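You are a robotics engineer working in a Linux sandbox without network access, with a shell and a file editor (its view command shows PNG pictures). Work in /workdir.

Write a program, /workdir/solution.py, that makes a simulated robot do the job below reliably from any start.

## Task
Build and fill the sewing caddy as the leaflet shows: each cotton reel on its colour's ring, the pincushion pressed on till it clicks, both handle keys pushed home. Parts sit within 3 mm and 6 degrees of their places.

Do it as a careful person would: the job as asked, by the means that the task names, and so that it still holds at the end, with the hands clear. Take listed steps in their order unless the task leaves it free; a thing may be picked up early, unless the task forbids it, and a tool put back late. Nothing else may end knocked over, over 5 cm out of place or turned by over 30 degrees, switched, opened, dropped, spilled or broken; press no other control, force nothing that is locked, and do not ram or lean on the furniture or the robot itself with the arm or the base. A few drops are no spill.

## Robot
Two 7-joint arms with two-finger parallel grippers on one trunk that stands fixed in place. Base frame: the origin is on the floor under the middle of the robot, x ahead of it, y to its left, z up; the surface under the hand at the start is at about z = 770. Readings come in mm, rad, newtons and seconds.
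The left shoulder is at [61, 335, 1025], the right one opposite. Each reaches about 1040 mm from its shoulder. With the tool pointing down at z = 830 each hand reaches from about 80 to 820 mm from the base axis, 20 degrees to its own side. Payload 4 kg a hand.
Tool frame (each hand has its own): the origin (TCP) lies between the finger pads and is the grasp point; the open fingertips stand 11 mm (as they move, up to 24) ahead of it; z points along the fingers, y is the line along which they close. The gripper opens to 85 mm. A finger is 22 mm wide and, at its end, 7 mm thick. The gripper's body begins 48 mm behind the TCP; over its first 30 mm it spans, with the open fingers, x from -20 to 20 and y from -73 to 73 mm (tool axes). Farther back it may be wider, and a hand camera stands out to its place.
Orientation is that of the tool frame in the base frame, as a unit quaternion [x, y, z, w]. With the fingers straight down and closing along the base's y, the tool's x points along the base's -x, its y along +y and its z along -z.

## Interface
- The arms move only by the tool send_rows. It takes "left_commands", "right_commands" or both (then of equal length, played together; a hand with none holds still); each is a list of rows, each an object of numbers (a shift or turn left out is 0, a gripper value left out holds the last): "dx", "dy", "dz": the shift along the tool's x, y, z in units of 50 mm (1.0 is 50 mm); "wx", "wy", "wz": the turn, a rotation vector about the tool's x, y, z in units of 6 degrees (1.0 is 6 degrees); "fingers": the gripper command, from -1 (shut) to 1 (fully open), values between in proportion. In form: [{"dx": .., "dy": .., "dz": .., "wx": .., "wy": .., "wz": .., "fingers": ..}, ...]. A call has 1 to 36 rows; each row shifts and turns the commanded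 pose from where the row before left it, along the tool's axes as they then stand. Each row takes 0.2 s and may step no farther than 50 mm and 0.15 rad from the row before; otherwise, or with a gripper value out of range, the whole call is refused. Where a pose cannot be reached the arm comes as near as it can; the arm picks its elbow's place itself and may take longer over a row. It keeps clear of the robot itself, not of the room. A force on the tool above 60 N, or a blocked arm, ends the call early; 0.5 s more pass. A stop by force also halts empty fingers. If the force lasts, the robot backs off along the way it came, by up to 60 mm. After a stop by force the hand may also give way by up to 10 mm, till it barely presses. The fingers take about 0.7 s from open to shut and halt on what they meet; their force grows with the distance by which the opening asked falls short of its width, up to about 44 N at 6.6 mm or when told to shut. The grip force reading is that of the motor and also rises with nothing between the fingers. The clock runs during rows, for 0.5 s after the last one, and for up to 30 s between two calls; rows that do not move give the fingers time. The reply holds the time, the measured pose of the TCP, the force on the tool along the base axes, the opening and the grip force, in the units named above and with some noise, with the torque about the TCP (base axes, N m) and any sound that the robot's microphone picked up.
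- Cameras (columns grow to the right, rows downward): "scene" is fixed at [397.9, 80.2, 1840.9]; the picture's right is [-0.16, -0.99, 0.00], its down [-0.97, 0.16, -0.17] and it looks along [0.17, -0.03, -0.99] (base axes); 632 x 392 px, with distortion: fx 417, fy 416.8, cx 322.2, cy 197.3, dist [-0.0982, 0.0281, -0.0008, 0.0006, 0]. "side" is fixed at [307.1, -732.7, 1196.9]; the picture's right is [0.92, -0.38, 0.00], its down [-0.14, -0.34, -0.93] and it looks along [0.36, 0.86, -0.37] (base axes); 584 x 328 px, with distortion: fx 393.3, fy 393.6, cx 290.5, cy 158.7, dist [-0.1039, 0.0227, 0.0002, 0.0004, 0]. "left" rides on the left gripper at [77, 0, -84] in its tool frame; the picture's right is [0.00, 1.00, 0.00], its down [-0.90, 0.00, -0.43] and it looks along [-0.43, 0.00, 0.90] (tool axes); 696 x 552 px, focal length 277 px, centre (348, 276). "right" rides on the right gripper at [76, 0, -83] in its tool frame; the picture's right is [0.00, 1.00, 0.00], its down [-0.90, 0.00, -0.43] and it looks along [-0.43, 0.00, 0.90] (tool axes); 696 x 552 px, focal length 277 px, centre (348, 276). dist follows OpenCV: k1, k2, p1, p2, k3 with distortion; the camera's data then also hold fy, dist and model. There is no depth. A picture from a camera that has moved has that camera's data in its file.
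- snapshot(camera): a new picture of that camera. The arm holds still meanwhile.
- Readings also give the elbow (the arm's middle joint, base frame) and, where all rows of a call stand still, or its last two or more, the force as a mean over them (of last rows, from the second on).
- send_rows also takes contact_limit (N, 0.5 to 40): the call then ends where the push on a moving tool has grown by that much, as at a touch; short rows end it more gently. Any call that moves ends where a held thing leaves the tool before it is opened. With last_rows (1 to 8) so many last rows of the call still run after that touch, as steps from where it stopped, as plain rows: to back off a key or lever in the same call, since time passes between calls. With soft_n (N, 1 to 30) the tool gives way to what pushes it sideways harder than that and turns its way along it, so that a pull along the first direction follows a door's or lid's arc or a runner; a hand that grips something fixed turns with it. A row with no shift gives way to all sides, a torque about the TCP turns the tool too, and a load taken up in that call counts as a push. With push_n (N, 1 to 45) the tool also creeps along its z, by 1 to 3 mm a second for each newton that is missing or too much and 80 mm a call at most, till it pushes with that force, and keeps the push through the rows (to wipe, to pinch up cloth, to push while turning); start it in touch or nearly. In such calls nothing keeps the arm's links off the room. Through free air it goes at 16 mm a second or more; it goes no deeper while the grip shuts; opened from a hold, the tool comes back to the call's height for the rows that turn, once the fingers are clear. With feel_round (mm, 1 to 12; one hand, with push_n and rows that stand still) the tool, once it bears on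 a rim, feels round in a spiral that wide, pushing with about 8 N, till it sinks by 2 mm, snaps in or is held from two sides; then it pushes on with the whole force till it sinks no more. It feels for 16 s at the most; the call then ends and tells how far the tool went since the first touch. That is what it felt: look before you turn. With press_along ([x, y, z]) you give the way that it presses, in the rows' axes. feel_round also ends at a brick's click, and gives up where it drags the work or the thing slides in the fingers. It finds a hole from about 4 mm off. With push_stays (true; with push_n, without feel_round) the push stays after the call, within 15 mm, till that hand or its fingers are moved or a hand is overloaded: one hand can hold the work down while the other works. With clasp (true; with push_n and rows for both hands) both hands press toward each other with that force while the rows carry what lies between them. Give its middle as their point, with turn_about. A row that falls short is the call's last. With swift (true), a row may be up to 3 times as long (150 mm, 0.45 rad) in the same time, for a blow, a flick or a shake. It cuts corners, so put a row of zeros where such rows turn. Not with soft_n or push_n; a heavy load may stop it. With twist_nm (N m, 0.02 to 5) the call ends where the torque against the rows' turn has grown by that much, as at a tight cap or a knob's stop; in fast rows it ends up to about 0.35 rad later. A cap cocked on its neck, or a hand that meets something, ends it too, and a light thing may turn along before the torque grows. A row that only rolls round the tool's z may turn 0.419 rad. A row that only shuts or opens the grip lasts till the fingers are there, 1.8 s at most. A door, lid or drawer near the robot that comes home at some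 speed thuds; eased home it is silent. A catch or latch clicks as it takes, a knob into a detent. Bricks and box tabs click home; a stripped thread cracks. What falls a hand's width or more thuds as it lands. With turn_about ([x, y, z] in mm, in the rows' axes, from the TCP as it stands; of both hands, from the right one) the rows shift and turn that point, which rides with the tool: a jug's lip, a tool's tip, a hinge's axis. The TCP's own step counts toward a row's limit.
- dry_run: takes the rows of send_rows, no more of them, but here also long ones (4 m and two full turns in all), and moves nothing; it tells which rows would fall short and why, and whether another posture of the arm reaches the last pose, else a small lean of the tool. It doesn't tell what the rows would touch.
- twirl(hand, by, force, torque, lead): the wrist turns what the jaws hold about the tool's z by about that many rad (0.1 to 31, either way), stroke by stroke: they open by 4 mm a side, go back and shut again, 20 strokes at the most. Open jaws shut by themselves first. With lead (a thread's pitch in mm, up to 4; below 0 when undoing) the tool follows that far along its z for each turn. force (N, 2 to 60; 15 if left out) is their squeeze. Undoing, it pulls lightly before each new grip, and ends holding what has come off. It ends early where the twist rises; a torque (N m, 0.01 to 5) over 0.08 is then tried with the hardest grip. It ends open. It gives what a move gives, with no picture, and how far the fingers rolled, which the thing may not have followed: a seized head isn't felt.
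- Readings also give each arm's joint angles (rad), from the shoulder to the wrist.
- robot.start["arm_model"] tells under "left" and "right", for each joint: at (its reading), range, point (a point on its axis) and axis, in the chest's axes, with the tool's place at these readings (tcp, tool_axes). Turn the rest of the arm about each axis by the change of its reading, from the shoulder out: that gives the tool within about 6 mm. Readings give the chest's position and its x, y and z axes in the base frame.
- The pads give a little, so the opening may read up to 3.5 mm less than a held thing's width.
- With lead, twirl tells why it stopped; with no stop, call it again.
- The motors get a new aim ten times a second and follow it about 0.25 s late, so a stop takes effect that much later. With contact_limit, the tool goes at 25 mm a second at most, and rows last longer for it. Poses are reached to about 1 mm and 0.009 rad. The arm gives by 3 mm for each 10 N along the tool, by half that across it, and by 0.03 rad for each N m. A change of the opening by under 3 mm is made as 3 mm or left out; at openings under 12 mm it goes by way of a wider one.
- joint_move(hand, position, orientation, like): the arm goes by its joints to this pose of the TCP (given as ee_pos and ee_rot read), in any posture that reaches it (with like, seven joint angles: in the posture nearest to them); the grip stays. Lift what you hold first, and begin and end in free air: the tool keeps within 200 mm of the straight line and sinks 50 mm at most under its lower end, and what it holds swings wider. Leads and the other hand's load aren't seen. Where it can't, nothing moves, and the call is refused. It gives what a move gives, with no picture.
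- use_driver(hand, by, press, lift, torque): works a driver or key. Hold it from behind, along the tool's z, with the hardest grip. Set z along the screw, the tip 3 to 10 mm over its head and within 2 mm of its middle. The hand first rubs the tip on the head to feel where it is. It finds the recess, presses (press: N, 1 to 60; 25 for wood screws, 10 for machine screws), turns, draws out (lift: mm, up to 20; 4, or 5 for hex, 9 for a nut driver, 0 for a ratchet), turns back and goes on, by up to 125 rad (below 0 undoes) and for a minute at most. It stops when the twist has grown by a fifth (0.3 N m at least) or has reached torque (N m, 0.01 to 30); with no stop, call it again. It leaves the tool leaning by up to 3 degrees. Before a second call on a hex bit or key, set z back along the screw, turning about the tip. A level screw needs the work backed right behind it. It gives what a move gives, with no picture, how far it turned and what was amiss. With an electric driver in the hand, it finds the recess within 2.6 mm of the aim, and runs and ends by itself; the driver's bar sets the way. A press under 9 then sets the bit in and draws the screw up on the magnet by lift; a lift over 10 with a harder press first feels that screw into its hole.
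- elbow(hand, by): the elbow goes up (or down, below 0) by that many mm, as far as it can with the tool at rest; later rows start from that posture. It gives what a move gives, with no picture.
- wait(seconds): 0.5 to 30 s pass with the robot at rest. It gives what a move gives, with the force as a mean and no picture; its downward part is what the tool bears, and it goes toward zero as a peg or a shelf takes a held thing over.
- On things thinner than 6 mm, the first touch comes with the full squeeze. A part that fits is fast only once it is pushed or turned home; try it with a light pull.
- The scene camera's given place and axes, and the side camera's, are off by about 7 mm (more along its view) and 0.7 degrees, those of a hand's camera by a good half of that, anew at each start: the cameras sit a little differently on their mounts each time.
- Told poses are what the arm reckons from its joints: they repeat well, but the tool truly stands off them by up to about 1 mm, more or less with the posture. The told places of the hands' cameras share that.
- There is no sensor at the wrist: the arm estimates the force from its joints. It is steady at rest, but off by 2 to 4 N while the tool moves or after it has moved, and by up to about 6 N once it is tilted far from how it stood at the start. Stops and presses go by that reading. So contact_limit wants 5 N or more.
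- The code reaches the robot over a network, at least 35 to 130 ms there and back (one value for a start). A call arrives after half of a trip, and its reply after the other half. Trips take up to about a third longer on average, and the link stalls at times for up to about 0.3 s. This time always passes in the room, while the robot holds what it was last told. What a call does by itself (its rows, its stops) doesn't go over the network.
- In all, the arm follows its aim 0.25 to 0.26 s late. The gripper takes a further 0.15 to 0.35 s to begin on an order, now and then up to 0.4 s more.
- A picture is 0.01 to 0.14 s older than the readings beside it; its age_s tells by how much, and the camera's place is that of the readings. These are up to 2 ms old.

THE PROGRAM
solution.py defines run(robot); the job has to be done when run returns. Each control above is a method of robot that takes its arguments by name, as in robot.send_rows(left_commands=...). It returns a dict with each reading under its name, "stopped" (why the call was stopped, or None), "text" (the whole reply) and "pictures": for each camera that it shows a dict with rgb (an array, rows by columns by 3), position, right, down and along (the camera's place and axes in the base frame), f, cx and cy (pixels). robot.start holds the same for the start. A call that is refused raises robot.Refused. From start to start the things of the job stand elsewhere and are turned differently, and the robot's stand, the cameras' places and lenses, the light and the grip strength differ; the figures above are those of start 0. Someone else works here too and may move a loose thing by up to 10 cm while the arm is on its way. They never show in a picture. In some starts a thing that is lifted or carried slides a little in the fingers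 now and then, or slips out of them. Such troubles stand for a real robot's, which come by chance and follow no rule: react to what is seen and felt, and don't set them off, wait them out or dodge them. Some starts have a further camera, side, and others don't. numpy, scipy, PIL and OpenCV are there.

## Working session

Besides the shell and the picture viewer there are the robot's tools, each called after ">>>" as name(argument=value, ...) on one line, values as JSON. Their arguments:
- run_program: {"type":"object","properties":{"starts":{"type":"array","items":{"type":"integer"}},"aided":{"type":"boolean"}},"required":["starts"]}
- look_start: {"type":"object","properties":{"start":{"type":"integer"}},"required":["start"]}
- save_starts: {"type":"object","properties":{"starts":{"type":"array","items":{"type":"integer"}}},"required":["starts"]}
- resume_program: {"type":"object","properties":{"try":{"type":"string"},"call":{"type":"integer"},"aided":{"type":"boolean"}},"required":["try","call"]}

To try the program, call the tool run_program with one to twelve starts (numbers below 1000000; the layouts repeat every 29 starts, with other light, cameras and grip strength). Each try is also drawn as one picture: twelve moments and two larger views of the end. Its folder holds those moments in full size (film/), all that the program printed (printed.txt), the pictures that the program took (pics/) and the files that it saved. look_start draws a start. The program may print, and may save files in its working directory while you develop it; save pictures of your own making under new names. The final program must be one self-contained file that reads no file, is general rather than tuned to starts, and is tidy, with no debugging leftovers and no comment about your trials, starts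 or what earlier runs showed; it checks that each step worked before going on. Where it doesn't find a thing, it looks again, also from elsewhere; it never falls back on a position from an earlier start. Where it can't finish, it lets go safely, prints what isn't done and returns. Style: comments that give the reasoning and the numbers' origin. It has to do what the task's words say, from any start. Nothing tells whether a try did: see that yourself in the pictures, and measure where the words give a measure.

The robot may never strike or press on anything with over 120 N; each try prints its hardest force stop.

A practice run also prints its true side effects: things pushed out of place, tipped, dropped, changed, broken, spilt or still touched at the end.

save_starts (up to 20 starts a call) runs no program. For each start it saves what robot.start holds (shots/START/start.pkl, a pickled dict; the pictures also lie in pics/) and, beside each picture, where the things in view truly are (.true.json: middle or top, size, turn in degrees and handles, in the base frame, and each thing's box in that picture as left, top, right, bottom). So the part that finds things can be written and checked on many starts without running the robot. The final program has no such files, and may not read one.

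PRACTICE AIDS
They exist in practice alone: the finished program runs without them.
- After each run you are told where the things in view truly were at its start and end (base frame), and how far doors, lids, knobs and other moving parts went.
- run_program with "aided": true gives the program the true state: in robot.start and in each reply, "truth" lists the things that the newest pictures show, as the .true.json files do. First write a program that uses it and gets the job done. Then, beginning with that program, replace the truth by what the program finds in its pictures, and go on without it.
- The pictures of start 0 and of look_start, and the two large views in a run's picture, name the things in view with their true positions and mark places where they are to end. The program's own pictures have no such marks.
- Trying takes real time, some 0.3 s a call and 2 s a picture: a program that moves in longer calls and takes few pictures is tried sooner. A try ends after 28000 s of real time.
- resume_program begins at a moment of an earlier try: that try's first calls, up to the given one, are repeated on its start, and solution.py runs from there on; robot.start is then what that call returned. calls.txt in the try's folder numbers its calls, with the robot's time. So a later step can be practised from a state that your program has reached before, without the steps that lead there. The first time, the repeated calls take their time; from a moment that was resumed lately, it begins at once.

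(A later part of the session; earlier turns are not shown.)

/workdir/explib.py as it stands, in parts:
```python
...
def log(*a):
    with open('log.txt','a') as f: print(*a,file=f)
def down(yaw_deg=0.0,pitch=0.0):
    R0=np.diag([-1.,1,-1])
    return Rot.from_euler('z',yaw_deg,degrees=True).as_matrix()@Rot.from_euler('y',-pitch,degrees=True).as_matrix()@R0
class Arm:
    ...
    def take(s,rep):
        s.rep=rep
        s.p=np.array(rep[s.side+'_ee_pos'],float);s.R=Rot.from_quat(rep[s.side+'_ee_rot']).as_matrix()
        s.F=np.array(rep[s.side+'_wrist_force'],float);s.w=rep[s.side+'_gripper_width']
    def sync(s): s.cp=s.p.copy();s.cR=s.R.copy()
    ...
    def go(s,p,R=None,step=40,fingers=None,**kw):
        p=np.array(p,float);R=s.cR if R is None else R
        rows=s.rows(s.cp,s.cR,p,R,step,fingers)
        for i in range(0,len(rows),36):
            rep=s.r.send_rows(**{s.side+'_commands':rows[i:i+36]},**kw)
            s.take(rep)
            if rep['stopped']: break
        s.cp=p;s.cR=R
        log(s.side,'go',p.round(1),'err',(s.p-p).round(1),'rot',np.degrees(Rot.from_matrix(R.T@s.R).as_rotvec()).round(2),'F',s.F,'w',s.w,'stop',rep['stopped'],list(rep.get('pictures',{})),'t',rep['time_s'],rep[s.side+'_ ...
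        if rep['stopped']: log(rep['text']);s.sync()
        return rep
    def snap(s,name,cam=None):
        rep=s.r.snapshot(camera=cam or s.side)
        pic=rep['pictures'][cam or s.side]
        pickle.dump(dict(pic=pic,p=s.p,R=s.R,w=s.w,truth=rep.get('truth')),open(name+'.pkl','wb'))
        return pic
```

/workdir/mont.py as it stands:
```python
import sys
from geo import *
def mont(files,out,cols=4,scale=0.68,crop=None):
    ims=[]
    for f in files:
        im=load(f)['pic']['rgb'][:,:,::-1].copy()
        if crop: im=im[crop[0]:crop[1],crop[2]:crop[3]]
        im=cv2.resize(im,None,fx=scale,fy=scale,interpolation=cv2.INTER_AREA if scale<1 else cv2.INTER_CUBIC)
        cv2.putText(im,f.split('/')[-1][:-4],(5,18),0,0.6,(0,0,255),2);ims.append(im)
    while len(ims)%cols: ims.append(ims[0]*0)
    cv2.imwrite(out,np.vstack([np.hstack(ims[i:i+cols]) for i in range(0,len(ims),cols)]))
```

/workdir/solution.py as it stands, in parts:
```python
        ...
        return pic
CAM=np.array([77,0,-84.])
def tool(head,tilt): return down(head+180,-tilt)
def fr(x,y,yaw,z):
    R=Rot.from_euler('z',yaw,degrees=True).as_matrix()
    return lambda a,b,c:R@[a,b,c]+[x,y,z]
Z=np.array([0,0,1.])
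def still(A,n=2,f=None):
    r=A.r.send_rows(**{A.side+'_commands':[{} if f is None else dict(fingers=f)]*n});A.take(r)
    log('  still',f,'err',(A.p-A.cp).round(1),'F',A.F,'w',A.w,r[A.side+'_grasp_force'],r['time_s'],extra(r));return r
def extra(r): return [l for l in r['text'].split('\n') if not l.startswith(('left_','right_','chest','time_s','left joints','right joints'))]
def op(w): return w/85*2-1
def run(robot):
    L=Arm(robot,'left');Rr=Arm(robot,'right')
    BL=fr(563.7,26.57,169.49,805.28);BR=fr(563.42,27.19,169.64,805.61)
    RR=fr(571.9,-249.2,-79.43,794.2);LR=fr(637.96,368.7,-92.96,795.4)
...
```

>>> run_program(starts=[0])

```text
start 0: the program ran to its end; ended at 167 s after 128 calls; force stops 0; side effects: none; picture: runs/006_start0/film.png
truly, at the start (base frame, mm): sewing caddy base middle [562.0, 27.0, 795.0], turned 170.0 degrees; caddy divider middle [635.0, 439.0, 802.0], turned -93.0 degrees; caddy upright middle [695.0, 504.0, 845.0], turned -114.0 degrees; handle key middle [547.0, 443.0, 803.0], turned -3.0 degrees; caddy divider middle [632.0, 379.0, 802.0], turned -93.0 degrees; caddy upright middle [722.0, 375.0, 851.0], turned -93.0 degrees; handle key middle [544.0, 383.0, 803.0], turned -3.0 degrees; caddy handle bar middle [634.0, 301.0, 812.0], turned -3.0 degrees; spool pin middle [653.0, -148.0, 817.0], turned -79.0 degrees; red cotton reel middle [612.0, -278.0, 820.0], turned -79.0 degrees; spool pin middle [661.0, -189.0, 817.0], turned -79.0 degrees; yellow cotton reel middle [533.0, -183.0, 820.0], turned -79.0 degrees; spool pin middle [669.0, -231.0, 817.0], turned -79.0 degrees; green cotton reel middle [560.0, -325.0, 820.0], turned -79.0 degrees; spool pin middle [677.0, -272.0, 817.0], turned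 -79.0 degrees; blue cotton reel middle [598.0, -207.0, 820.0], turned -79.0 degrees
truly, at the end (base frame, mm): sewing caddy base middle [562.0, 27.0, 795.0], turned 170.0 degrees; caddy divider middle [635.0, 439.0, 802.0], turned -93.0 degrees; caddy upright middle [695.0, 504.0, 845.0], turned -114.0 degrees; handle key middle [547.0, 443.0, 803.0], turned -3.0 degrees; caddy divider middle [632.0, 379.0, 802.0], turned -93.0 degrees; caddy upright middle [722.0, 375.0, 851.0], turned -93.0 degrees; handle key middle [544.0, 383.0, 803.0], turned -3.0 degrees; caddy handle bar middle [634.0, 301.0, 812.0], turned -3.0 degrees; spool pin middle [653.0, -148.0, 817.0], turned -79.0 degrees; red cotton reel middle [612.0, -278.0, 820.0], turned -79.0 degrees; spool pin middle [661.0, -189.0, 817.0], turned -79.0 degrees; yellow cotton reel middle [533.0, -183.0, 820.0], turned -79.0 degrees; spool pin middle [669.0, -231.0, 817.0], turned -79.0 degrees; green cotton reel middle [560.0, -325.0, 820.0], turned -79.0 degrees; spool pin middle [677.0, -272.0, 817.0], turned -79.0 degrees; blue cotton reel middle [598.0, -207.0, 820.0], turned -79.0 degrees
```

```bash
cd /workdir; sed 's/stop None \[\] t [0-9.]* \[.*//; s/  */ /g' runs/006_start0/log.txt | cut -c1-190 | sed -n '6,42p'; python3 -c "
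from mont import *
D='runs/006_start0/'
N='cush thim rib reel pin'.split()
mont([D+n+s+'.pkl' for s in ('_side','_under','_held') for n in N],'tmp/a.png',5,2.1,(60,240,258,438))
mont([D+n+s+'.pkl' for s in ('_pre','_at','_held') for n in N],'tmp/b.png',5,1.25,(170,460,198,498))
"
```

```text
right go [ 450. -250. 1000.] err [ 0. -0.6 -0.1] rot [-0.01 0.17 0.11] F [0.2 1.3 1.7] w 85.3 
 still None err [ 0.2 -0.4 0.1] F [1. 1.8 2.1] w 85.3 0.1 14.7 []
 still None err [ 0.2 -0.4 0.1] F [1.1 1.9 2.2] w 85.3 0.0 16.3 []
right go [ 450.5 -250. 1000. ] err [-0.3 -0.5 0.1] rot [ 0. 0.17 -0. ] F [1.1 1.7 2.1] w 85.3 
right go [ 451. -250. 1000.] err [ 0. -0.7 0.1] rot [ 0. 0.17 -0. ] F [1.8 0.1 1.4] w 85.3 
right go [ 451.5 -250. 1000. ] err [-0.5 -0.6 0.1] rot [ 0. 0.17 -0. ] F [1.7 0.1 1.4] w 85.3 
right go [ 451. -250. 1000.] err [ 0. -0.6 0.1] rot [ 0. 0.17 -0. ] F [1.7 0.1 1.2] w 85.3 
right go [ 450.5 -250. 1000. ] err [ 0.5 -0.6 0.1] rot [ 0. 0.17 -0. ] F [ 1.6 -0.1 1.2] w 85.3 
right go [ 450. -250. 1000.] err [ 0. -0.3 0.4] rot [ 0. 0.17 -0. ] F [2. 0.4 1.4] w 85.3 
right go [ 450. -249.5 1000. ] err [ 0.1 -0.1 0.3] rot [-0.01 0.17 0.11] F [1.1 0.6 1.1] w 85.3 
right go [ 450. -249. 1000.] err [ 0.1 -0.3 0.2] rot [ 0. 0.17 -0. ] F [1.1 0.5 0.9] w 85.3 
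right go [ 450. -248.5 1000. ] err [ 0.1 -0.9 0.3] rot [ 0. 0.17 -0. ] F [1.2 0.5 0.8] w 85.3 
right go [ 450. -249. 1000.] err [ 0.1 -0.4 0.3] rot [ 0. 0.17 -0. ] F [1.1 0.5 0.9] w 85.3 
right go [ 450. -249.5 1000. ] err [0.1 0.1 0.2] rot [ 0. 0.17 -0. ] F [1.1 0.6 0.8] w 85.3 
right go [ 450. -250. 1000.] err [-0.1 -0.6 0.3] rot [ 0. 0.17 -0. ] F [ 2.9 -0.3 1.1] w 85.3 
 still None err [-0.1 -0.4 0.4] F [ 3. -0.2 1.1] w 85.3 0.0 26.6 []
left go [ 450. 300. 1050.] err [0.7 0.4 0.1] rot [0.18 0.12 0.35] F [-1.3 2.5 -3.8] w 85.3 
left go [502.1 66.9 930.3] err [ 0.9 0.5 -0.1] rot [-0.05 0.07 -0.09] F [-2. 2.7 -2.8] w 85.3 
right go [ 465.3 -195.8 920. ] err [0.3 0. 0.1] rot [-0.01 0.02 0. ] F [0.4 0.3 1.8] w 60.5 
right go [ 465.3 -195.8 808.2] err [0.2 0.8 6.6] rot [-0.01 0.14 -0.11] F [-1.2 -1.8 17.3] w 58.1 
 still None err [0.2 0.8 6.6] F [-1.5 -1.9 17.4] w 58.1 5.1 38.0 []
 still -1 err [0.9 0.3 9.3] F [-3.4 -0.2 22.5] w 42.9 43.4 39.9 []
 still None err [0.9 0.3 9.3] F [-3.4 -0.1 22.9] w 42.9 43.8 40.9 []
right go [ 465.3 -195.8 940. ] err [ 0.1 -0.4 0. ] rot [-0.01 0.25 -0.23] F [1.3 0.8 0.2] w 42.9 
 still None err [ 0.1 -0.4 -0.1] F [0.4 1.4 0.2] w 42.9 43.1 44.2 []
right go [ 520. 0. 1025.] err [ 0.4 0.1 -1.1] rot [-0.03 -0.23 -0.1 ] F [ 2.1 -0.1 1. ] w 42.9 
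right go [ 520. 0. 1025.] err [ 0.3 0.3 -0.4] rot [-0.19 -0.09 -0.32] F [ 2.7 0. -0.2] w 42.9 
right go [ 465.3 -195.8 940. ] err [0.5 0.5 0.4] rot [-0.12 0.36 -0.36] F [0.2 0.4 1.1] w 42.9 
right go [ 465.3 -195.8 833.2] err [-0. 0.2 -0.1] rot [-0.26 0.23 -0.02] F [ 2.2 1.1 -0.3] w 42.9 
right go [ 465.3 -195.8 807.2] err [ 0.9 0. 10.8] rot [-0.26 0.23 -0.02] F [ 1.3 -0.8 0.6] w 42.9 stop stopped in row 1 (right hand): the force on the tool changed by as much as was asked; t
time_s: 56.0
left_ee_pos: [502.5, 67.4, 930.0]
left_ee_rot: [0.537, -0.411, 0.583, 0.45]
left_wrist_force: [-0.6, 2.4, -3.3]
left_moment: [-0.31, 0.1, 0.08]
left_gripper_width: 85.3
left_grasp_force: 0.1
```

View /workdir/tmp/a.png

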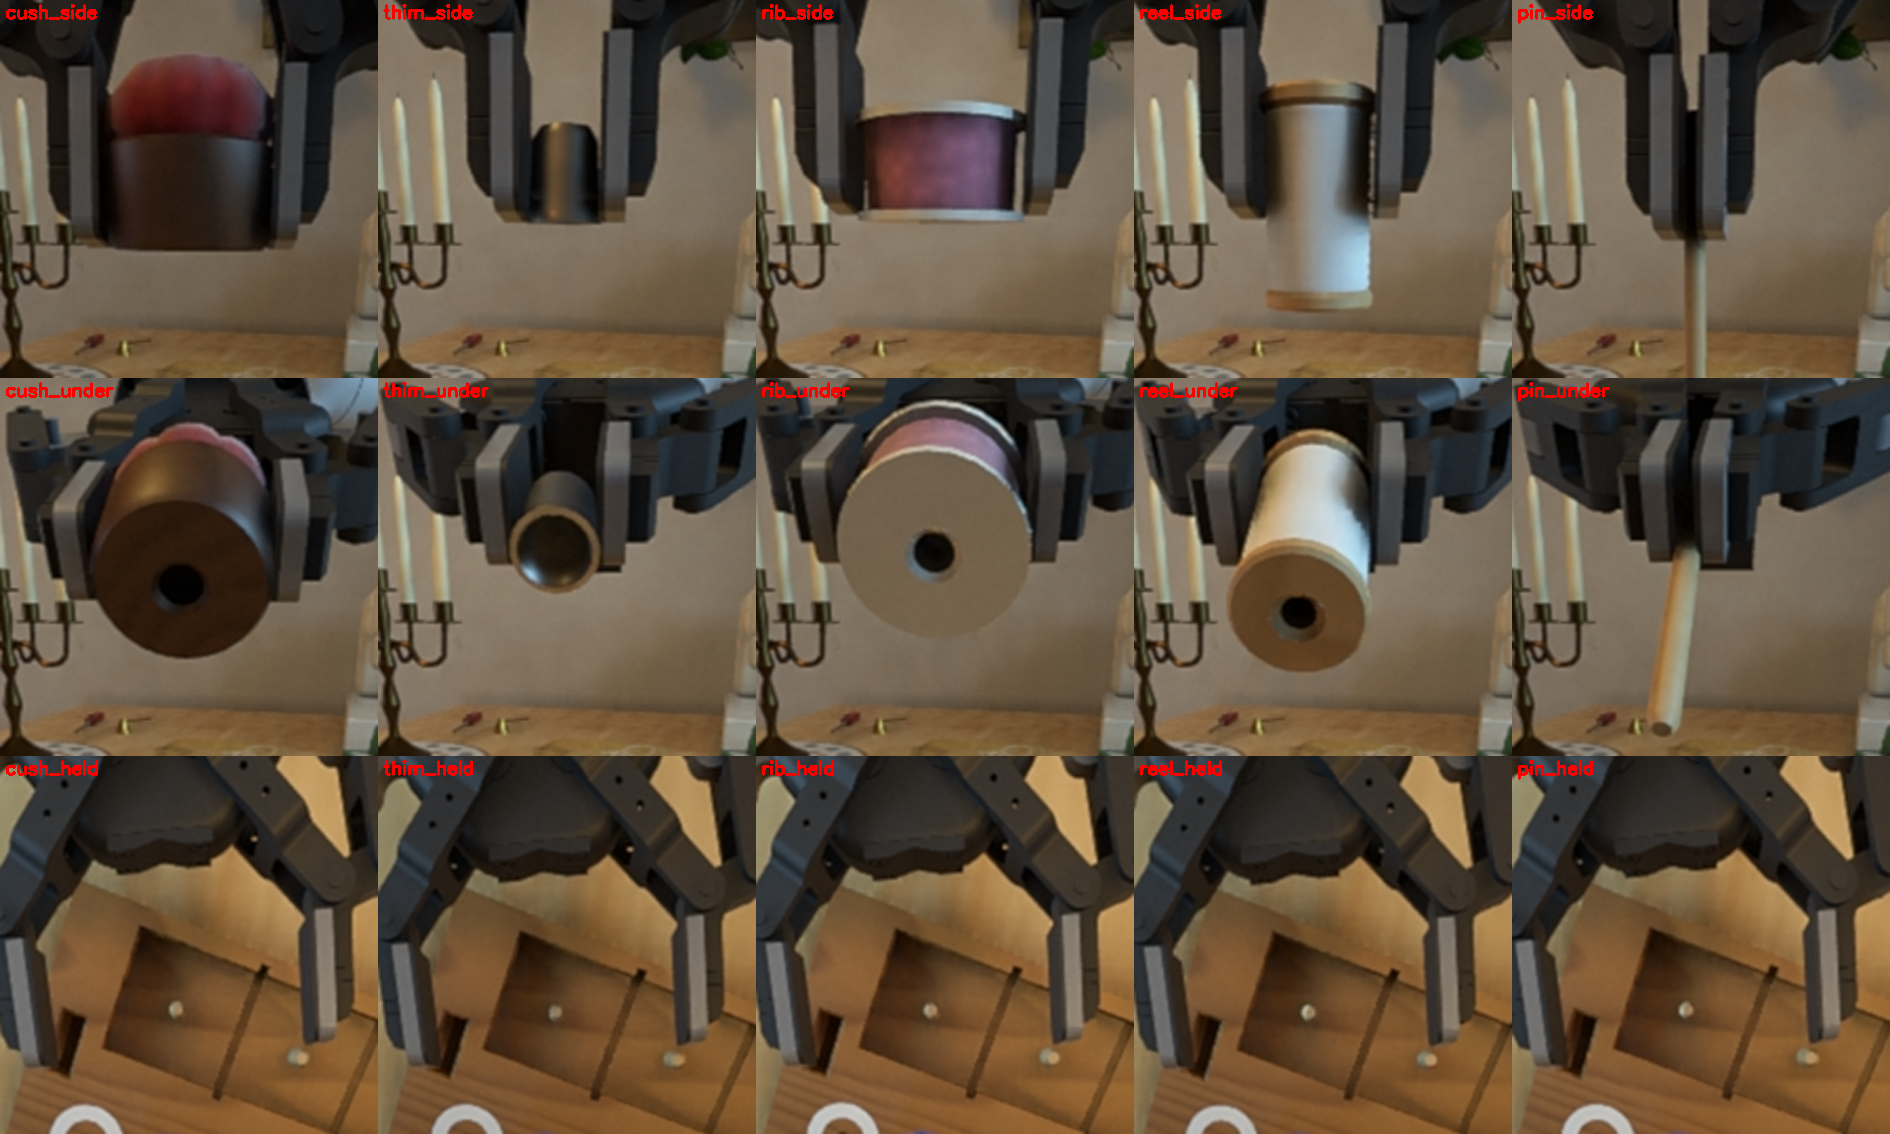

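View /workdir/tmp/b.png

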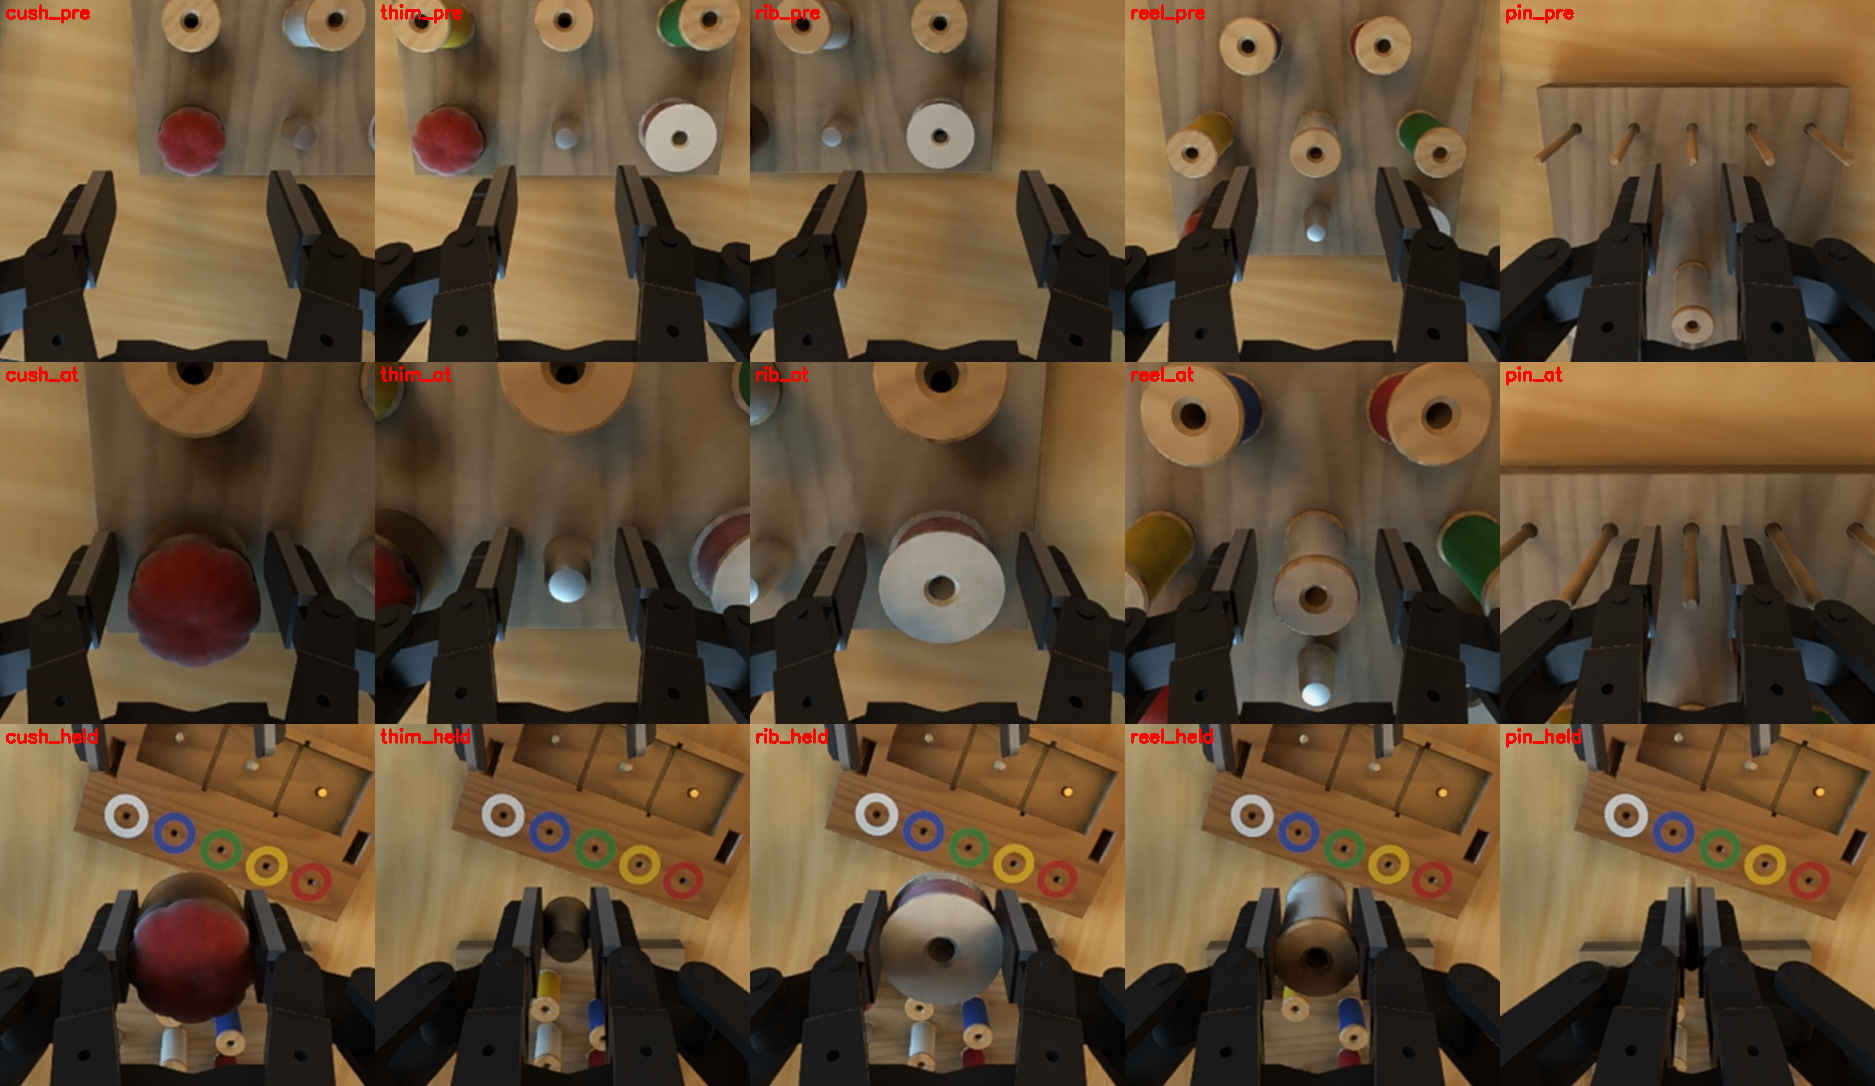

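```bash
cd /workdir; grep -E "^\[|still -1" runs/006_start0/log.txt | cut -c1-420 | head -12
python3 - <<'E'
s=open('/workdir/explib.py').read()
s=s.replace("if rep['stopped']: log(rep['text']);s.sync()","if rep['stopped']: log('   STOP',extra(rep));s.sync()")
s=s.replace("'stop',rep['stopped'],list(rep.get('pictures',{})),'t',rep['time_s'],rep[s.side+'_joint angles'])","'M',rep[s.side+'_moment'],'t',rep['time_s'],'' if rep['stopped'] else extra(rep))")
s+='''
CAM=np.array([77,0,-84.])
def tool(head,tilt): return down(head+180,-tilt)
def fr(x,y,yaw,z):
    R=Rot.from_euler('z',yaw,degrees=True).as_matrix()
    return lambda a,b,c:R@[a,b,c]+[x,y,z]
Z=np.array([0,0,1.])
def still(A,n=2,f=None,**kw):
    r=A.r.send_rows(**{A.side+'_commands':[{} if f is None else dict(fingers=f)]*n},**kw);A.take(r)
    log('  still',f,kw,'err',(A.p-A.cp).round(1),'F',A.F,'w',A.w,r[A.side+'_grasp_force'],r['time_s'],extra(r));return r
def extra(r): return [l for l in r['text'].split('\\n') if not l.startswith(('left_','right_','chest','time_s','left joints','right joints'))]
def op(w): return w/85*2-1
'''
open('/workdir/explib.py','w').write(s)
E
cat explib.py > solution.py; cat >> solution.py <<'E'
def turnto(A,p,h,t,f=None):
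    if abs(h-A.h)>100:
        A.go((A.cp+p)/2,tool((h+A.h)/2,t),fingers=f)
    A.go(p,tool(h,t),fingers=f);A.h=h
def transfer(A,name,p,h0,q,h1,t,w,depth,hi=960,other=None,press=0,wrel=None):
    log('=====',name)
    turnto(A,np.r_[p[:2],max(hi-30,p[2]+70)],h0,t,op(w));A.go(p+Z*30);A.go(p,step=15);A.snap(name+'_at')
    still(A,1,-1);still(A,2);A.go(p+Z*30,step=10);A.go(np.r_[p[:2],hi])
    turnto(A,np.r_[q[:2],hi],h1,t);A.snap(name+'_held')
    A.go(q+Z*(depth+10),step=30);A.go(q+Z*(depth+3),step=5);still(A);A.snap(name+'_over')
    if other: other(name)
    A.go(q-Z*8,contact_limit=8);log('short',(A.p-q).round(1));still(A)
    if press:
        for k in range(press): A.go(A.cp-Z*3);log('short',(A.p-q).round(1))
        A.go(A.p+Z*0)
    still(A,1,op(wrel or w));still(A,2);A.go(np.r_[q[:2],max(hi-30,q[2]+70)],step=20);A.snap(name+'_done')
def run(robot):
    L=Arm(robot,'left');Rr=Arm(robot,'right')
    BL=fr(563.7,26.57,169.49,805.28);BR=fr(563.42,27.19,169.64,805.61)
    RR=fr(571.9,-249.2,-79.43,794.2);LR=fr(637.96,368.7,-92.96,795.4)
    L.go([450,420,1050],down(90));L.go([450,350,1000],down(170));L.go([450,350,1000],tool(0,15));L.h=0
    Rr.go([450,-250,1050],down(-90));Rr.go([450,-250,1000],down(-170));Rr.go([450,-300,1000],tool(0,15));Rr.h=0
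    # divider foot at rack z=-12; TCP 46 over the foot
    for k,(x,s) in enumerate(((-10,1),(-70,-1))):
        transfer(L,'div%d'%k,LR(x,-5,36),-2.96,BL(s*36.3,-36.4,48-18),79.49-180,0,25,18)
    L.go([450,350,1000],tool(-30,15));L.h=-30
    transfer(Rr,'rib',RR(72,-95,27),10.6,BR(71,-36.4,-16+27),79.64,0,58,30,wrel=51)
    transfer(Rr,'thim',RR(0,-95,28),10.6,BR(0,-36.4,-16+28),79.64,0,36,15)
    transfer(Rr,'cush',RR(-72,-95,28),10.6,BR(-71,-36.4,-16+28),79.64,0,58,8,press=4,wrel=51)
    for k in (2,1):
        transfer(Rr,'pin%d'%k,RR(-42*k,100,62),10.6,BR(48*k,47,81-20),79.64,10,22,20,hi=980)
    transfer(Rr,'reel',RR(0,-25,45),10.6,BR(96,47,45),79.64,10,46,65,hi=980)
    Rr.go([450,-300,1000],tool(30,15))
    transfer(L,'up0',LR(-10,85,-20+140),-2.96,BL(122.2,0,-30+140),79.49-180,15,36,30,hi=1050)
    L.go([450,350,1020],tool(-30,15));L.h=-30
E
```

```text
  still -1 err [0.9 0.3 9.3] F [-3.4 -0.2 22.5] w 42.9 43.4 39.9 []
["stopped in row 1 (right hand): the force on the tool changed by as much as was asked; the commanded pose now lies on the row's line, as far along as the tool got"]
  still -1 err [0.7 0.  8.3] F [1.4 0.  1.5] w 20.5 43.6 65.7 ['stopped in row 1 (right hand): the held thing left the tool; the commanded pose is now the measured one']
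[]
  still -1 err [2.3 0.3 7.6] F [ 0.1 -0.9  0.8] w 44.0 43.5 92.8 []
[]
  still -1 err [2.3 0.2 7.3] F [2.  0.  0.5] w 30.0 43.8 119.9 []
[]
  still -1 err [3.3 0.9 8. ] F [1.4 2.1 1.5] w 5.9 41.6 146.6 []
[]
```

>>> run_program(starts=[0])

```text
start 0: the program ran to its end; ended at 227 s after 194 calls; force stops 0; side effects: none; picture: runs/007_start0/film.png
truly, at the start (base frame, mm): sewing caddy base middle [562.0, 27.0, 795.0], turned 170.0 degrees; caddy divider middle [635.0, 439.0, 802.0], turned -93.0 degrees; caddy upright middle [695.0, 504.0, 845.0], turned -114.0 degrees; handle key middle [547.0, 443.0, 803.0], turned -3.0 degrees; caddy divider middle [632.0, 379.0, 802.0], turned -93.0 degrees; caddy upright middle [722.0, 375.0, 851.0], turned -93.0 degrees; handle key middle [544.0, 383.0, 803.0], turned -3.0 degrees; caddy handle bar middle [634.0, 301.0, 812.0], turned -3.0 degrees; spool pin middle [653.0, -148.0, 817.0], turned -79.0 degrees; red cotton reel middle [612.0, -278.0, 820.0], turned -79.0 degrees; spool pin middle [661.0, -189.0, 817.0], turned -79.0 degrees; yellow cotton reel middle [533.0, -183.0, 820.0], turned -79.0 degrees; spool pin middle [669.0, -231.0, 817.0], turned -79.0 degrees; green cotton reel middle [560.0, -325.0, 820.0], turned -79.0 degrees; spool pin middle [677.0, -272.0, 817.0], turned -79.0 degrees; blue cotton reel middle [598.0, -207.0, 820.0], turned -79.0 degrees
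truly, at the end (base frame, mm): sewing caddy base middle [561.0, 27.0, 795.0], turned 170.0 degrees; caddy divider middle [591.0, 63.0, 801.0], turned 82.0 degrees; caddy upright middle [695.0, 504.0, 845.0], turned -114.0 degrees; handle key middle [543.0, 443.0, 803.0], turned -2.0 degrees; caddy divider middle [551.0, 71.0, 805.0], turned -146.0 degrees; caddy upright middle [429.0, -20.0, 822.0], turned 170.0 degrees; handle key middle [540.0, 383.0, 803.0], turned -3.0 degrees; caddy handle bar middle [630.0, 301.0, 812.0], turned -2.0 degrees; spool pin middle [459.0, -2.0, 825.0], turned -2.0 degrees; red cotton reel middle [612.0, -278.0, 820.0], turned -79.0 degrees; spool pin middle [509.0, 28.0, 813.0], turned 7.0 degrees; yellow cotton reel middle [533.0, -183.0, 820.0], turned -79.0 degrees; spool pin middle [669.0, -231.0, 817.0], turned -79.0 degrees; green cotton reel middle [560.0, -325.0, 820.0], turned -79.0 degrees; spool pin middle [677.0, -272.0, 817.0], turned -79.0 degrees; blue cotton reel middle [598.0, -207.0, 820.0], turned -79.0 degrees
```

```bash
cd /workdir; sed 's/  */ /g; s/rot \[[^]]*\]//; s/ M \[[^]]*\]//;s/the commanded pose.*//' runs/007_start0/log.txt | cut -c1-150 | sed -n '7,48p'; python3 -c "
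from mont import *
D='runs/007_start0/'
N='div0 div1 cush pin2 up0'.split()
mont([D+n+s+'.pkl' for s in ('_at','_over','_done') for n in N],'tmp/a.png',5,1.25,(120,410,198,498))
"
```

```text
===== div0
left go [633.5 378.9 930. ] err [ 1.1 -0.6 -0.4]  F [1. 0.5 0.2] w 25.1 t 15.2 []
left go [633.5 378.9 861.4] err [ 1.1 -0.1 0.5]  F [ 1.3 -1.1 -0.2] w 24.8 t 16.1 []
left go [633.5 378.9 831.4] err [ 3.9 -0.1 8.9]  F [ 0.3 0.3 12.8] w 24.8 t 17.1 []
 still -1 {} err [ 3.8 -0.3 8.7] F [-0.4 -0.6 13. ] w 4.9 40.6 18.4 []
 still None {} err [ 3.8 -0.3 8.7] F [-0.4 -0.5 13. ] w 4.9 40.8 19.4 []
left go [633.5 378.9 861.4] err [ 1.2 -0.3 0.1]  F [ 0.7 -0.4 -0.6] w 4.9 t 20.6 []
left go [633.5 378.9 960. ] err [ 0.3 -0.3 1.1]  F [ 0.6 0.1 -0.5] w 4.9 t 21.7 []
left go [534.6 69. 960. ] err [ 0.2 -0.5 0.1]  F [ 0.3 0.1 -2.6] w 4.9 t 25.2 []
left go [534.6 69. 863.3] err [ 0.6 -1.1 0. ]  F [-0.9 0.5 0.7] w 4.9 t 26.6 []
left go [534.6 69. 856.3] err [ 0.8 -0.3 4.1]  F [-1.3 1.1 6.9] w 4.9 t 27.6 []
 still None {} err [ 0.8 -0.4 4. ] F [-0.3 0.9 7. ] w 4.9 41.0 28.6 []
left go [534.6 69. 827.3] err [ 1.5 -3.3 29.2]  F [ 0.5 0. -1.9] w 4.9 t 30.0 
 STOP ["stopped in row 1 (left hand): the force on the tool changed by as much as was asked; 
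short [ 1.5 -3.3 21.2]
 still None {} err [0.2 0.3 0.1] F [ 0.5 0. -1.8] w 4.9 40.8 31.0 []
 still -0.4117647058823529 {} err [0.2 0.3 0.1] F [ 0.5 0. -1.7] w 24.8 0.0 32.3 []
 still None {} err [0.2 0.3 0.1] F [ 0.4 0. -1.7] w 24.8 0.2 33.3 []
left go [534.6 69. 930. ] err [ 0.1 0. -0.1]  F [ 2.6 -0.4 -0.9] w 24.8 t 34.7 []
===== div1
left go [636.6 438.9 930. ] err [-0.8 1.1 0.3]  F [ 0.8 -0.6 -0.4] w 24.8 t 38.0 []
left go [636.6 438.9 861.4] err [-1. 0.3 1. ]  F [ 1.9 -0.8 -0.2] w 24.8 t 39.0 []
left go [636.6 438.9 831.4] err [-0.8 0.3 0. ]  F [ 1.5 -0.4 0.5] w 24.8 t 39.9 []
 still -1 {} err [-0.8 0.3 0.4] F [ 1.6 -0.3 0.7] w 4.9 40.9 41.4 []
 still None {} err [-0.8 0.3 0.4] F [ 1.6 -0.3 0.8] w 4.9 40.9 42.4 []
left go [636.6 438.9 861.4] err [-1.3 0.2 0.9]  F [ 1.2 -0.2 -2. ] w 4.9 t 43.6 []
left go [636.6 438.9 960. ] err [-1. 0.3 0.5]  F [ 0.3 0. -0.7] w 4.9 t 44.8 []
left go [606. 55.7 960. ] err [0.6 0.4 0.1]  F [ 0.3 -0.2 0.3] w 4.9 t 47.9 []
left go [606. 55.7 863.3] err [0.8 0.3 0.4]  F [ 2.1 -0.7 1.2] w 4.9 t 49.4 []
left go [606. 55.7 856.3] err [0.3 0.5 0.1]  F [ 1.5 -1.9 1.9] w 4.9 t 50.4 []
 still None {} err [0.4 0.3 0.5] F [ 1.5 -2. 1.8] w 4.9 40.9 51.4 []
left go [606. 55.7 827.3] err [ 0.8 -0.2 25.5]  F [ 2.5 -2.1 -0.5] w 4.9 t 52.8 
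 STOP ["stopped in row 1 (left hand): the force on the tool changed by as much as was asked; 
short [ 0.8 -0.2 17.5]
 still None {} err [ 0. -0.1 0.3] F [ 2.5 -2.2 -0.6] w 4.9 42.0 53.7 []
 still -0.4117647058823529 {} err [-1.1 0.1 0.4] F [ 2.6 -2.1 0.6] w 24.8 0.0 54.9 []
 still None {} err [-1.2 0.1 0.3] F [ 2.7 -2.1 0.6] w 24.8 0.1 55.9 []
left go [606. 55.7 930. ] err [-0.5 0.5 -0.1]  F [-0.2 1. -0.8] w 24.8 t 57.3 []
left go [ 450. 350. 1000.] err [1.3 0.8 0.9]  F [ 3. -0.1 -1.5] w 24.8 t 60.5 []
===== rib
right go [ 491.7 -337.4 930. ] err [-0. -0.6 0.1]  F [1.1 0.5 2.5] w 58.3 t 61.7 []
right go [ 491.7 -337.4 851.2] err [ 0.1 -0.1 0.1]  F [2. 1.1 1.5] w 58.1 t 62.8 []
```

View /workdir/tmp/a.png

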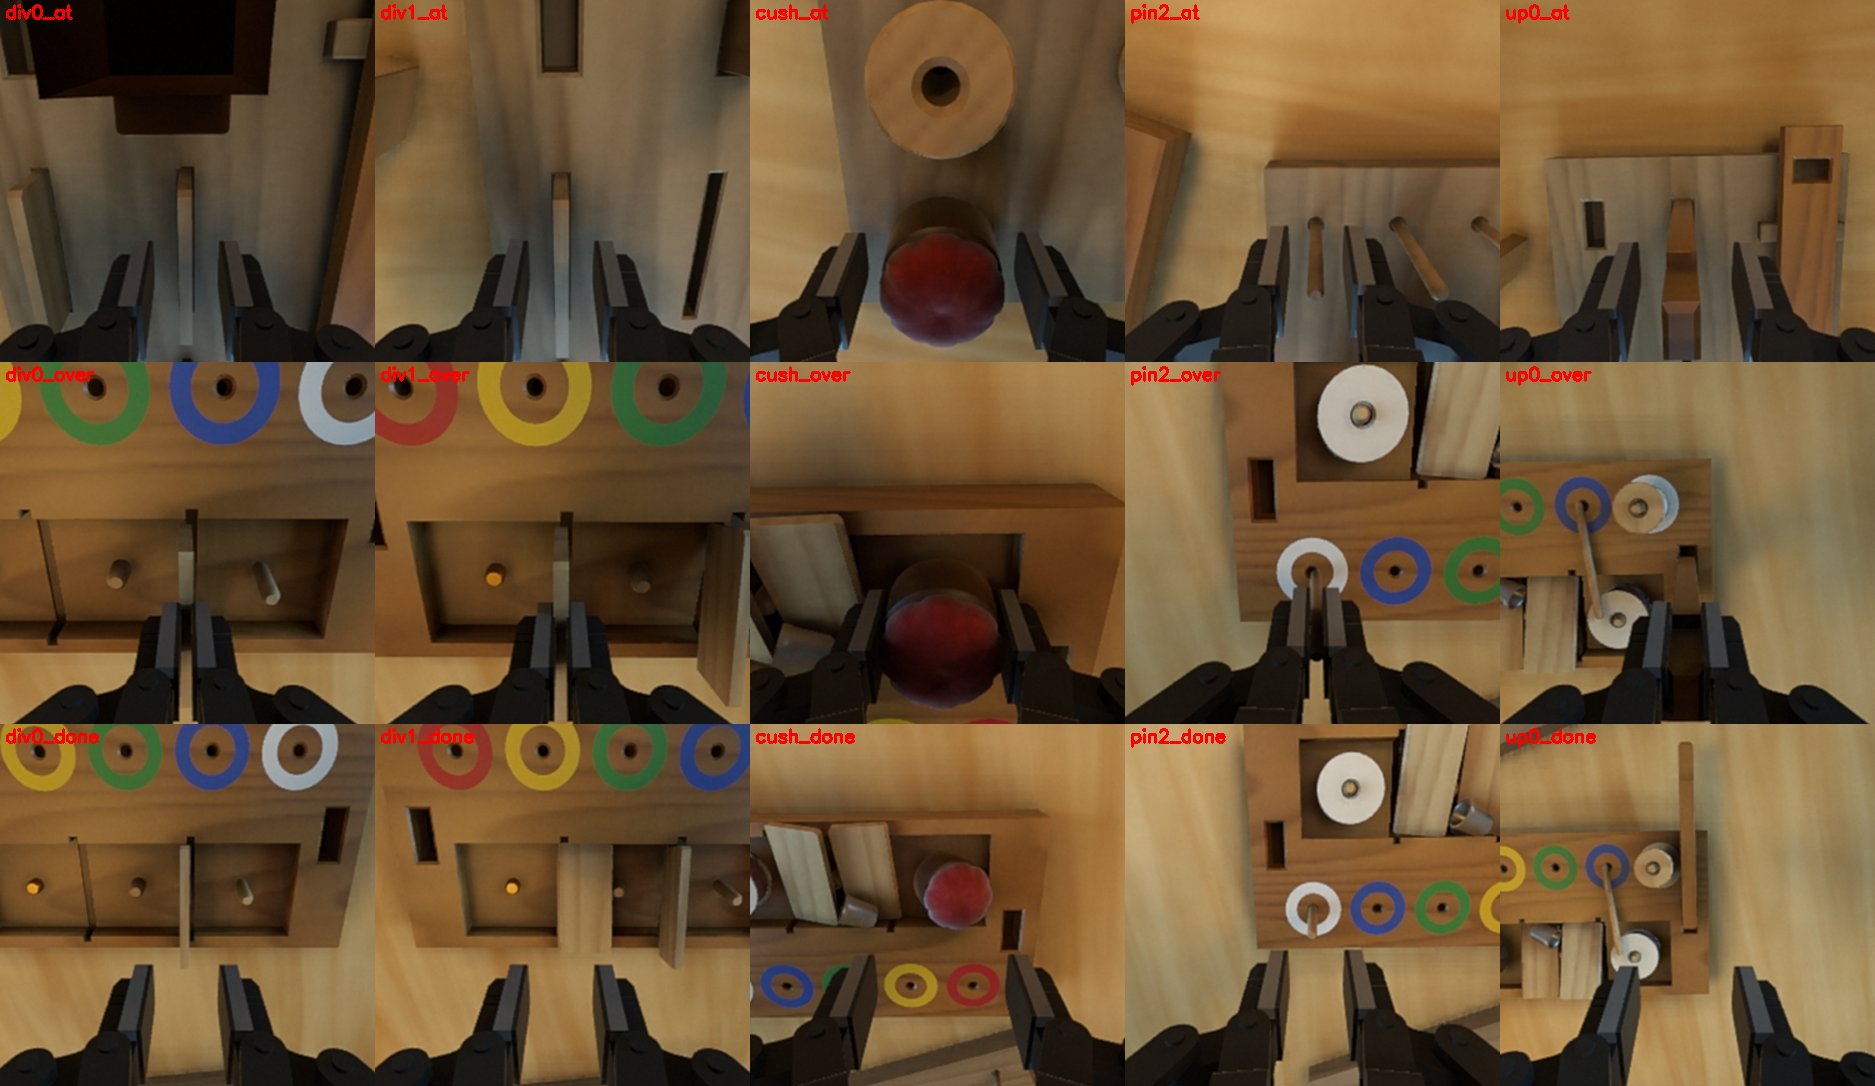

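```bash
cd /workdir
sed 's/  */ /g; s/rot \[[^]]*\]//; s/ M \[[^]]*\]//;s/the commanded pose.*//; s/stopped in row 1 (right hand): the force on the tool changed by as much as was asked//;s/right go//;s/ t [0-9.]* //' runs/007_start0/log.txt | cut -c1-170 | awk '/=====/{n=0;print;next} {n++; if(n==4||n==10||n==11||(n>=13&&n<=(($0~/short|go|\[/)?23:15)))print}' | sed -n '/= rib/,$p' | grep -v "still -0\|still 0" | head -75
```

```text
===== rib
 still -1 {} err [-0.1 -0.5 0.7] F [ 0.9 -0.5 0.7] w 44.0 43.5 65.8 []
 [500.1 75.8 849.6] err [ 0.2 -0.8 1. ]  F [0.6 0.7 1.6] w 44.0[]
 still None {} err [ 0.4 -0.4 1.7] F [0.6 0.5 1.6] w 44.0 43.7 75.3 []
 STOP ["stopped in row 2 (right hand): the force on the tool changed by as much as was asked; 
short [-0.3 -0.2 3.2]
 still None {} err [0. 0.1 0. ] F [ 0.8 -0.9 2.1] w 44.0 43.6 78.8 []
 still None {} err [ 1.2 -0.5 0. ] F [ 3.9 0.6 -0.4] w 50.5 0.0 80.9 []
 [500.1 75.8 930. ] err [ 0.4 -0.1 0.5]  F [ 2.5 0.5 -0.4] w 50.8[]
===== thim
 still -1 {} err [ 0.3 0.1 -0.4] F [1.7 1. 2. ] w 19.7 44.2 88.6 []
 [570. 63. 835.6] err [0.6 0.2 3.5]  F [ 1.6 -1.5 6.9] w 19.7[]
 still None {} err [0.5 0.2 3.5] F [ 1.7 -1.6 6.9] w 19.7 43.5 97.8 []
 STOP ["; 
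short [ 0.5 -0.1 20.2]
 still None {} err [0. 0.1 0. ] F [ 0.3 -0.7 1.9] w 19.7 43.9 100.0 []
 still None {} err [-0.1 0. -0.4] F [1.3 0.2 1.6] w 36.5 0.0 102.1 []
 [570. 63. 930.] err [-0.2 0. -1.4]  F [ 1.2 -0.3 -1.2] w 36.5[]
===== cush
 still -1 {} err [-0.9 0. -0.2] F [ 3.8 -0.2 2.2] w 42.9 43.1 110.1 []
 [639.8 50.2 828.6] err [-0.6 -0.2 -1.8]  F [ 1.7 -1.4 1.5] w 42.9[]
 still None {} err [-0.5 -0.2 -1.3] F [ 1.6 -0.6 0.9] w 42.9 43.6 121.6 []
 STOP ["; 
short [-0.2 -0.1 8.2]
 still None {} err [0. 0.1 0. ] F [ 1.2 -2.1 1.8] w 42.9 43.5 123.9 []
 [639.6 50.1 822.8] err [0. 0.1 3. ]  F [-0.1 -2.5 5.6] w 42.9[]
short [-0.2 -0. 8.2]
 [639.6 50.1 819.8] err [0. 0.1 6. ]  F [-1.1 -3.6 9.4] w 42.9[]
short [-0.2 -0. 8.2]
 [639.6 50.1 816.8] err [0. 0.1 9. ]  F [-2.6 -4.6 13.1] w 42.9[]
short [-0.2 -0. 8.2]
 [639.6 50.1 813.8] err [ 0.1 0.1 11.9]  F [-3.9 -5.6 17.1] w 42.9[]
short [-0.1 -0. 8.1]
===== pin2
 still -1 {} err [ 0.2 -0.2 -0.6] F [ 0.1 -0.6 2.1] w 5.9 41.9 139.1 []
 [460.5 -1.8 889.6] err [-0. -0.2 -0.8]  F [ 2.4 -0.6 1.5] w 5.9[]
 still None {} err [-0. -0.2 -0.5] F [ 2.5 -0.6 1.7] w 5.9 42.4 148.3 []
 STOP ["; 
short [-0.3 -0.1 18.7]
 still None {} err [-0.1 0.3 0.2] F [1.3 0.3 0.4] w 5.9 42.6 150.6 []
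 still None {} err [-0.1 0.3 0.2] F [1.2 0.2 0.3] w 21.9 0.1 152.8 []
 [460.5 -1.8 950. ] err [ 0.2 -0.1 -0.1]  F [ 3.8 -0.2 1.5] w 21.9[]
===== pin1
 still -1 {} err [0.9 1.1 1. ] F [1.8 0.5 1.4] w 5.9 42.2 159.8 []
 [507.8 -10.4 889.6] err [0.4 0.5 0.4]  F [ 2.4 -0.6 2.2] w 5.9[]
 still None {} err [0.5 0.4 0.7] F [ 2.4 -0.5 2.4] w 5.9 41.7 168.8 []
 STOP ["; 
short [ 0.8 0.6 21.5]
 still None {} err [ 0. 0.1 -0.1] F [1.4 2.2 2.1] w 5.9 42.0 171.0 []
 still None {} err [0. 0.1 0. ] F [1.7 2.3 1.8] w 21.9 0.1 173.2 []
 [507.8 -10.4 950. ] err [-0.1 0.4 0.4]  F [2.1 1.3 0.6] w 21.9[]
===== reel
 still -1 {} err [-1.3 -0.6 -0.3] F [ 1.9 -2.2 1.1] w 30.0 43.6 180.8 []
 [460.5 -1.8 918.6] err [-0.8 0.6 0.4]  F [2.9 1.2 1.9] w 30.0[]
 still None {} err [-0.6 0.6 0.7] F [2.9 1.1 1.7] w 30.0 43.9 189.8 []
 STOP ["stopped in row 2 (right hand): the force on the tool changed by as much as was asked; 
short [-1.5 -0.1 -0. ]
 still None {} err [0. 0. 0.] F [1.5 0.3 2.2] w 30.0 43.5 194.6 []
 still None {} err [1.1 0.6 0.2] F [1.2 0.3 2.4] w 45.6 0.1 196.7 []
 [460.5 -1.8 950. ] err [0.6 0.9 0.7]  F [1.6 1.3 0.5] w 45.6[]
 [ 450. -300. 1000.] err [1.2 1.8 1.4]  F [1.2 1. 0. ] w 45.6[]
===== up0
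 still -1 {} err [-0.2 0.2 1. ] F [ 1.4 1.1 -0.7] w 11.9 43.9 207.7 []
left go [443.6 48.9 948.3] err [-1.7 1.9 2.1]  F [-0.1 -0.7 -0.7] w 11.9[]
 still None {} err [-1.6 1.9 2.3] F [-0.2 -0.7 -0.6] w 11.9 43.4 218.5 []
 STOP ["stopped in row 1 (left hand): the force on the tool changed by as much as was asked; 
short [-1.3 1. 31. ]
 still None {} err [0. 0.4 0. ] F [ 0.3 -0.7 -1.7] w 11.9 43.9 220.8 []
 still None {} err [0. 0.3 0. ] F [ 0.3 -0.6 -1.7] w 35.9 0.0 223.0 []
left go [ 443.6 48.9 1020. ] err [-0.2 0.4 0.1]  F [-0.4 0.7 -1.7] w 35.9[]
left go [ 450. 350. 1020.] err [-0.9 0.5 0. ]  F [ 0.1 0.6 -1.3] w 35.9[]
```

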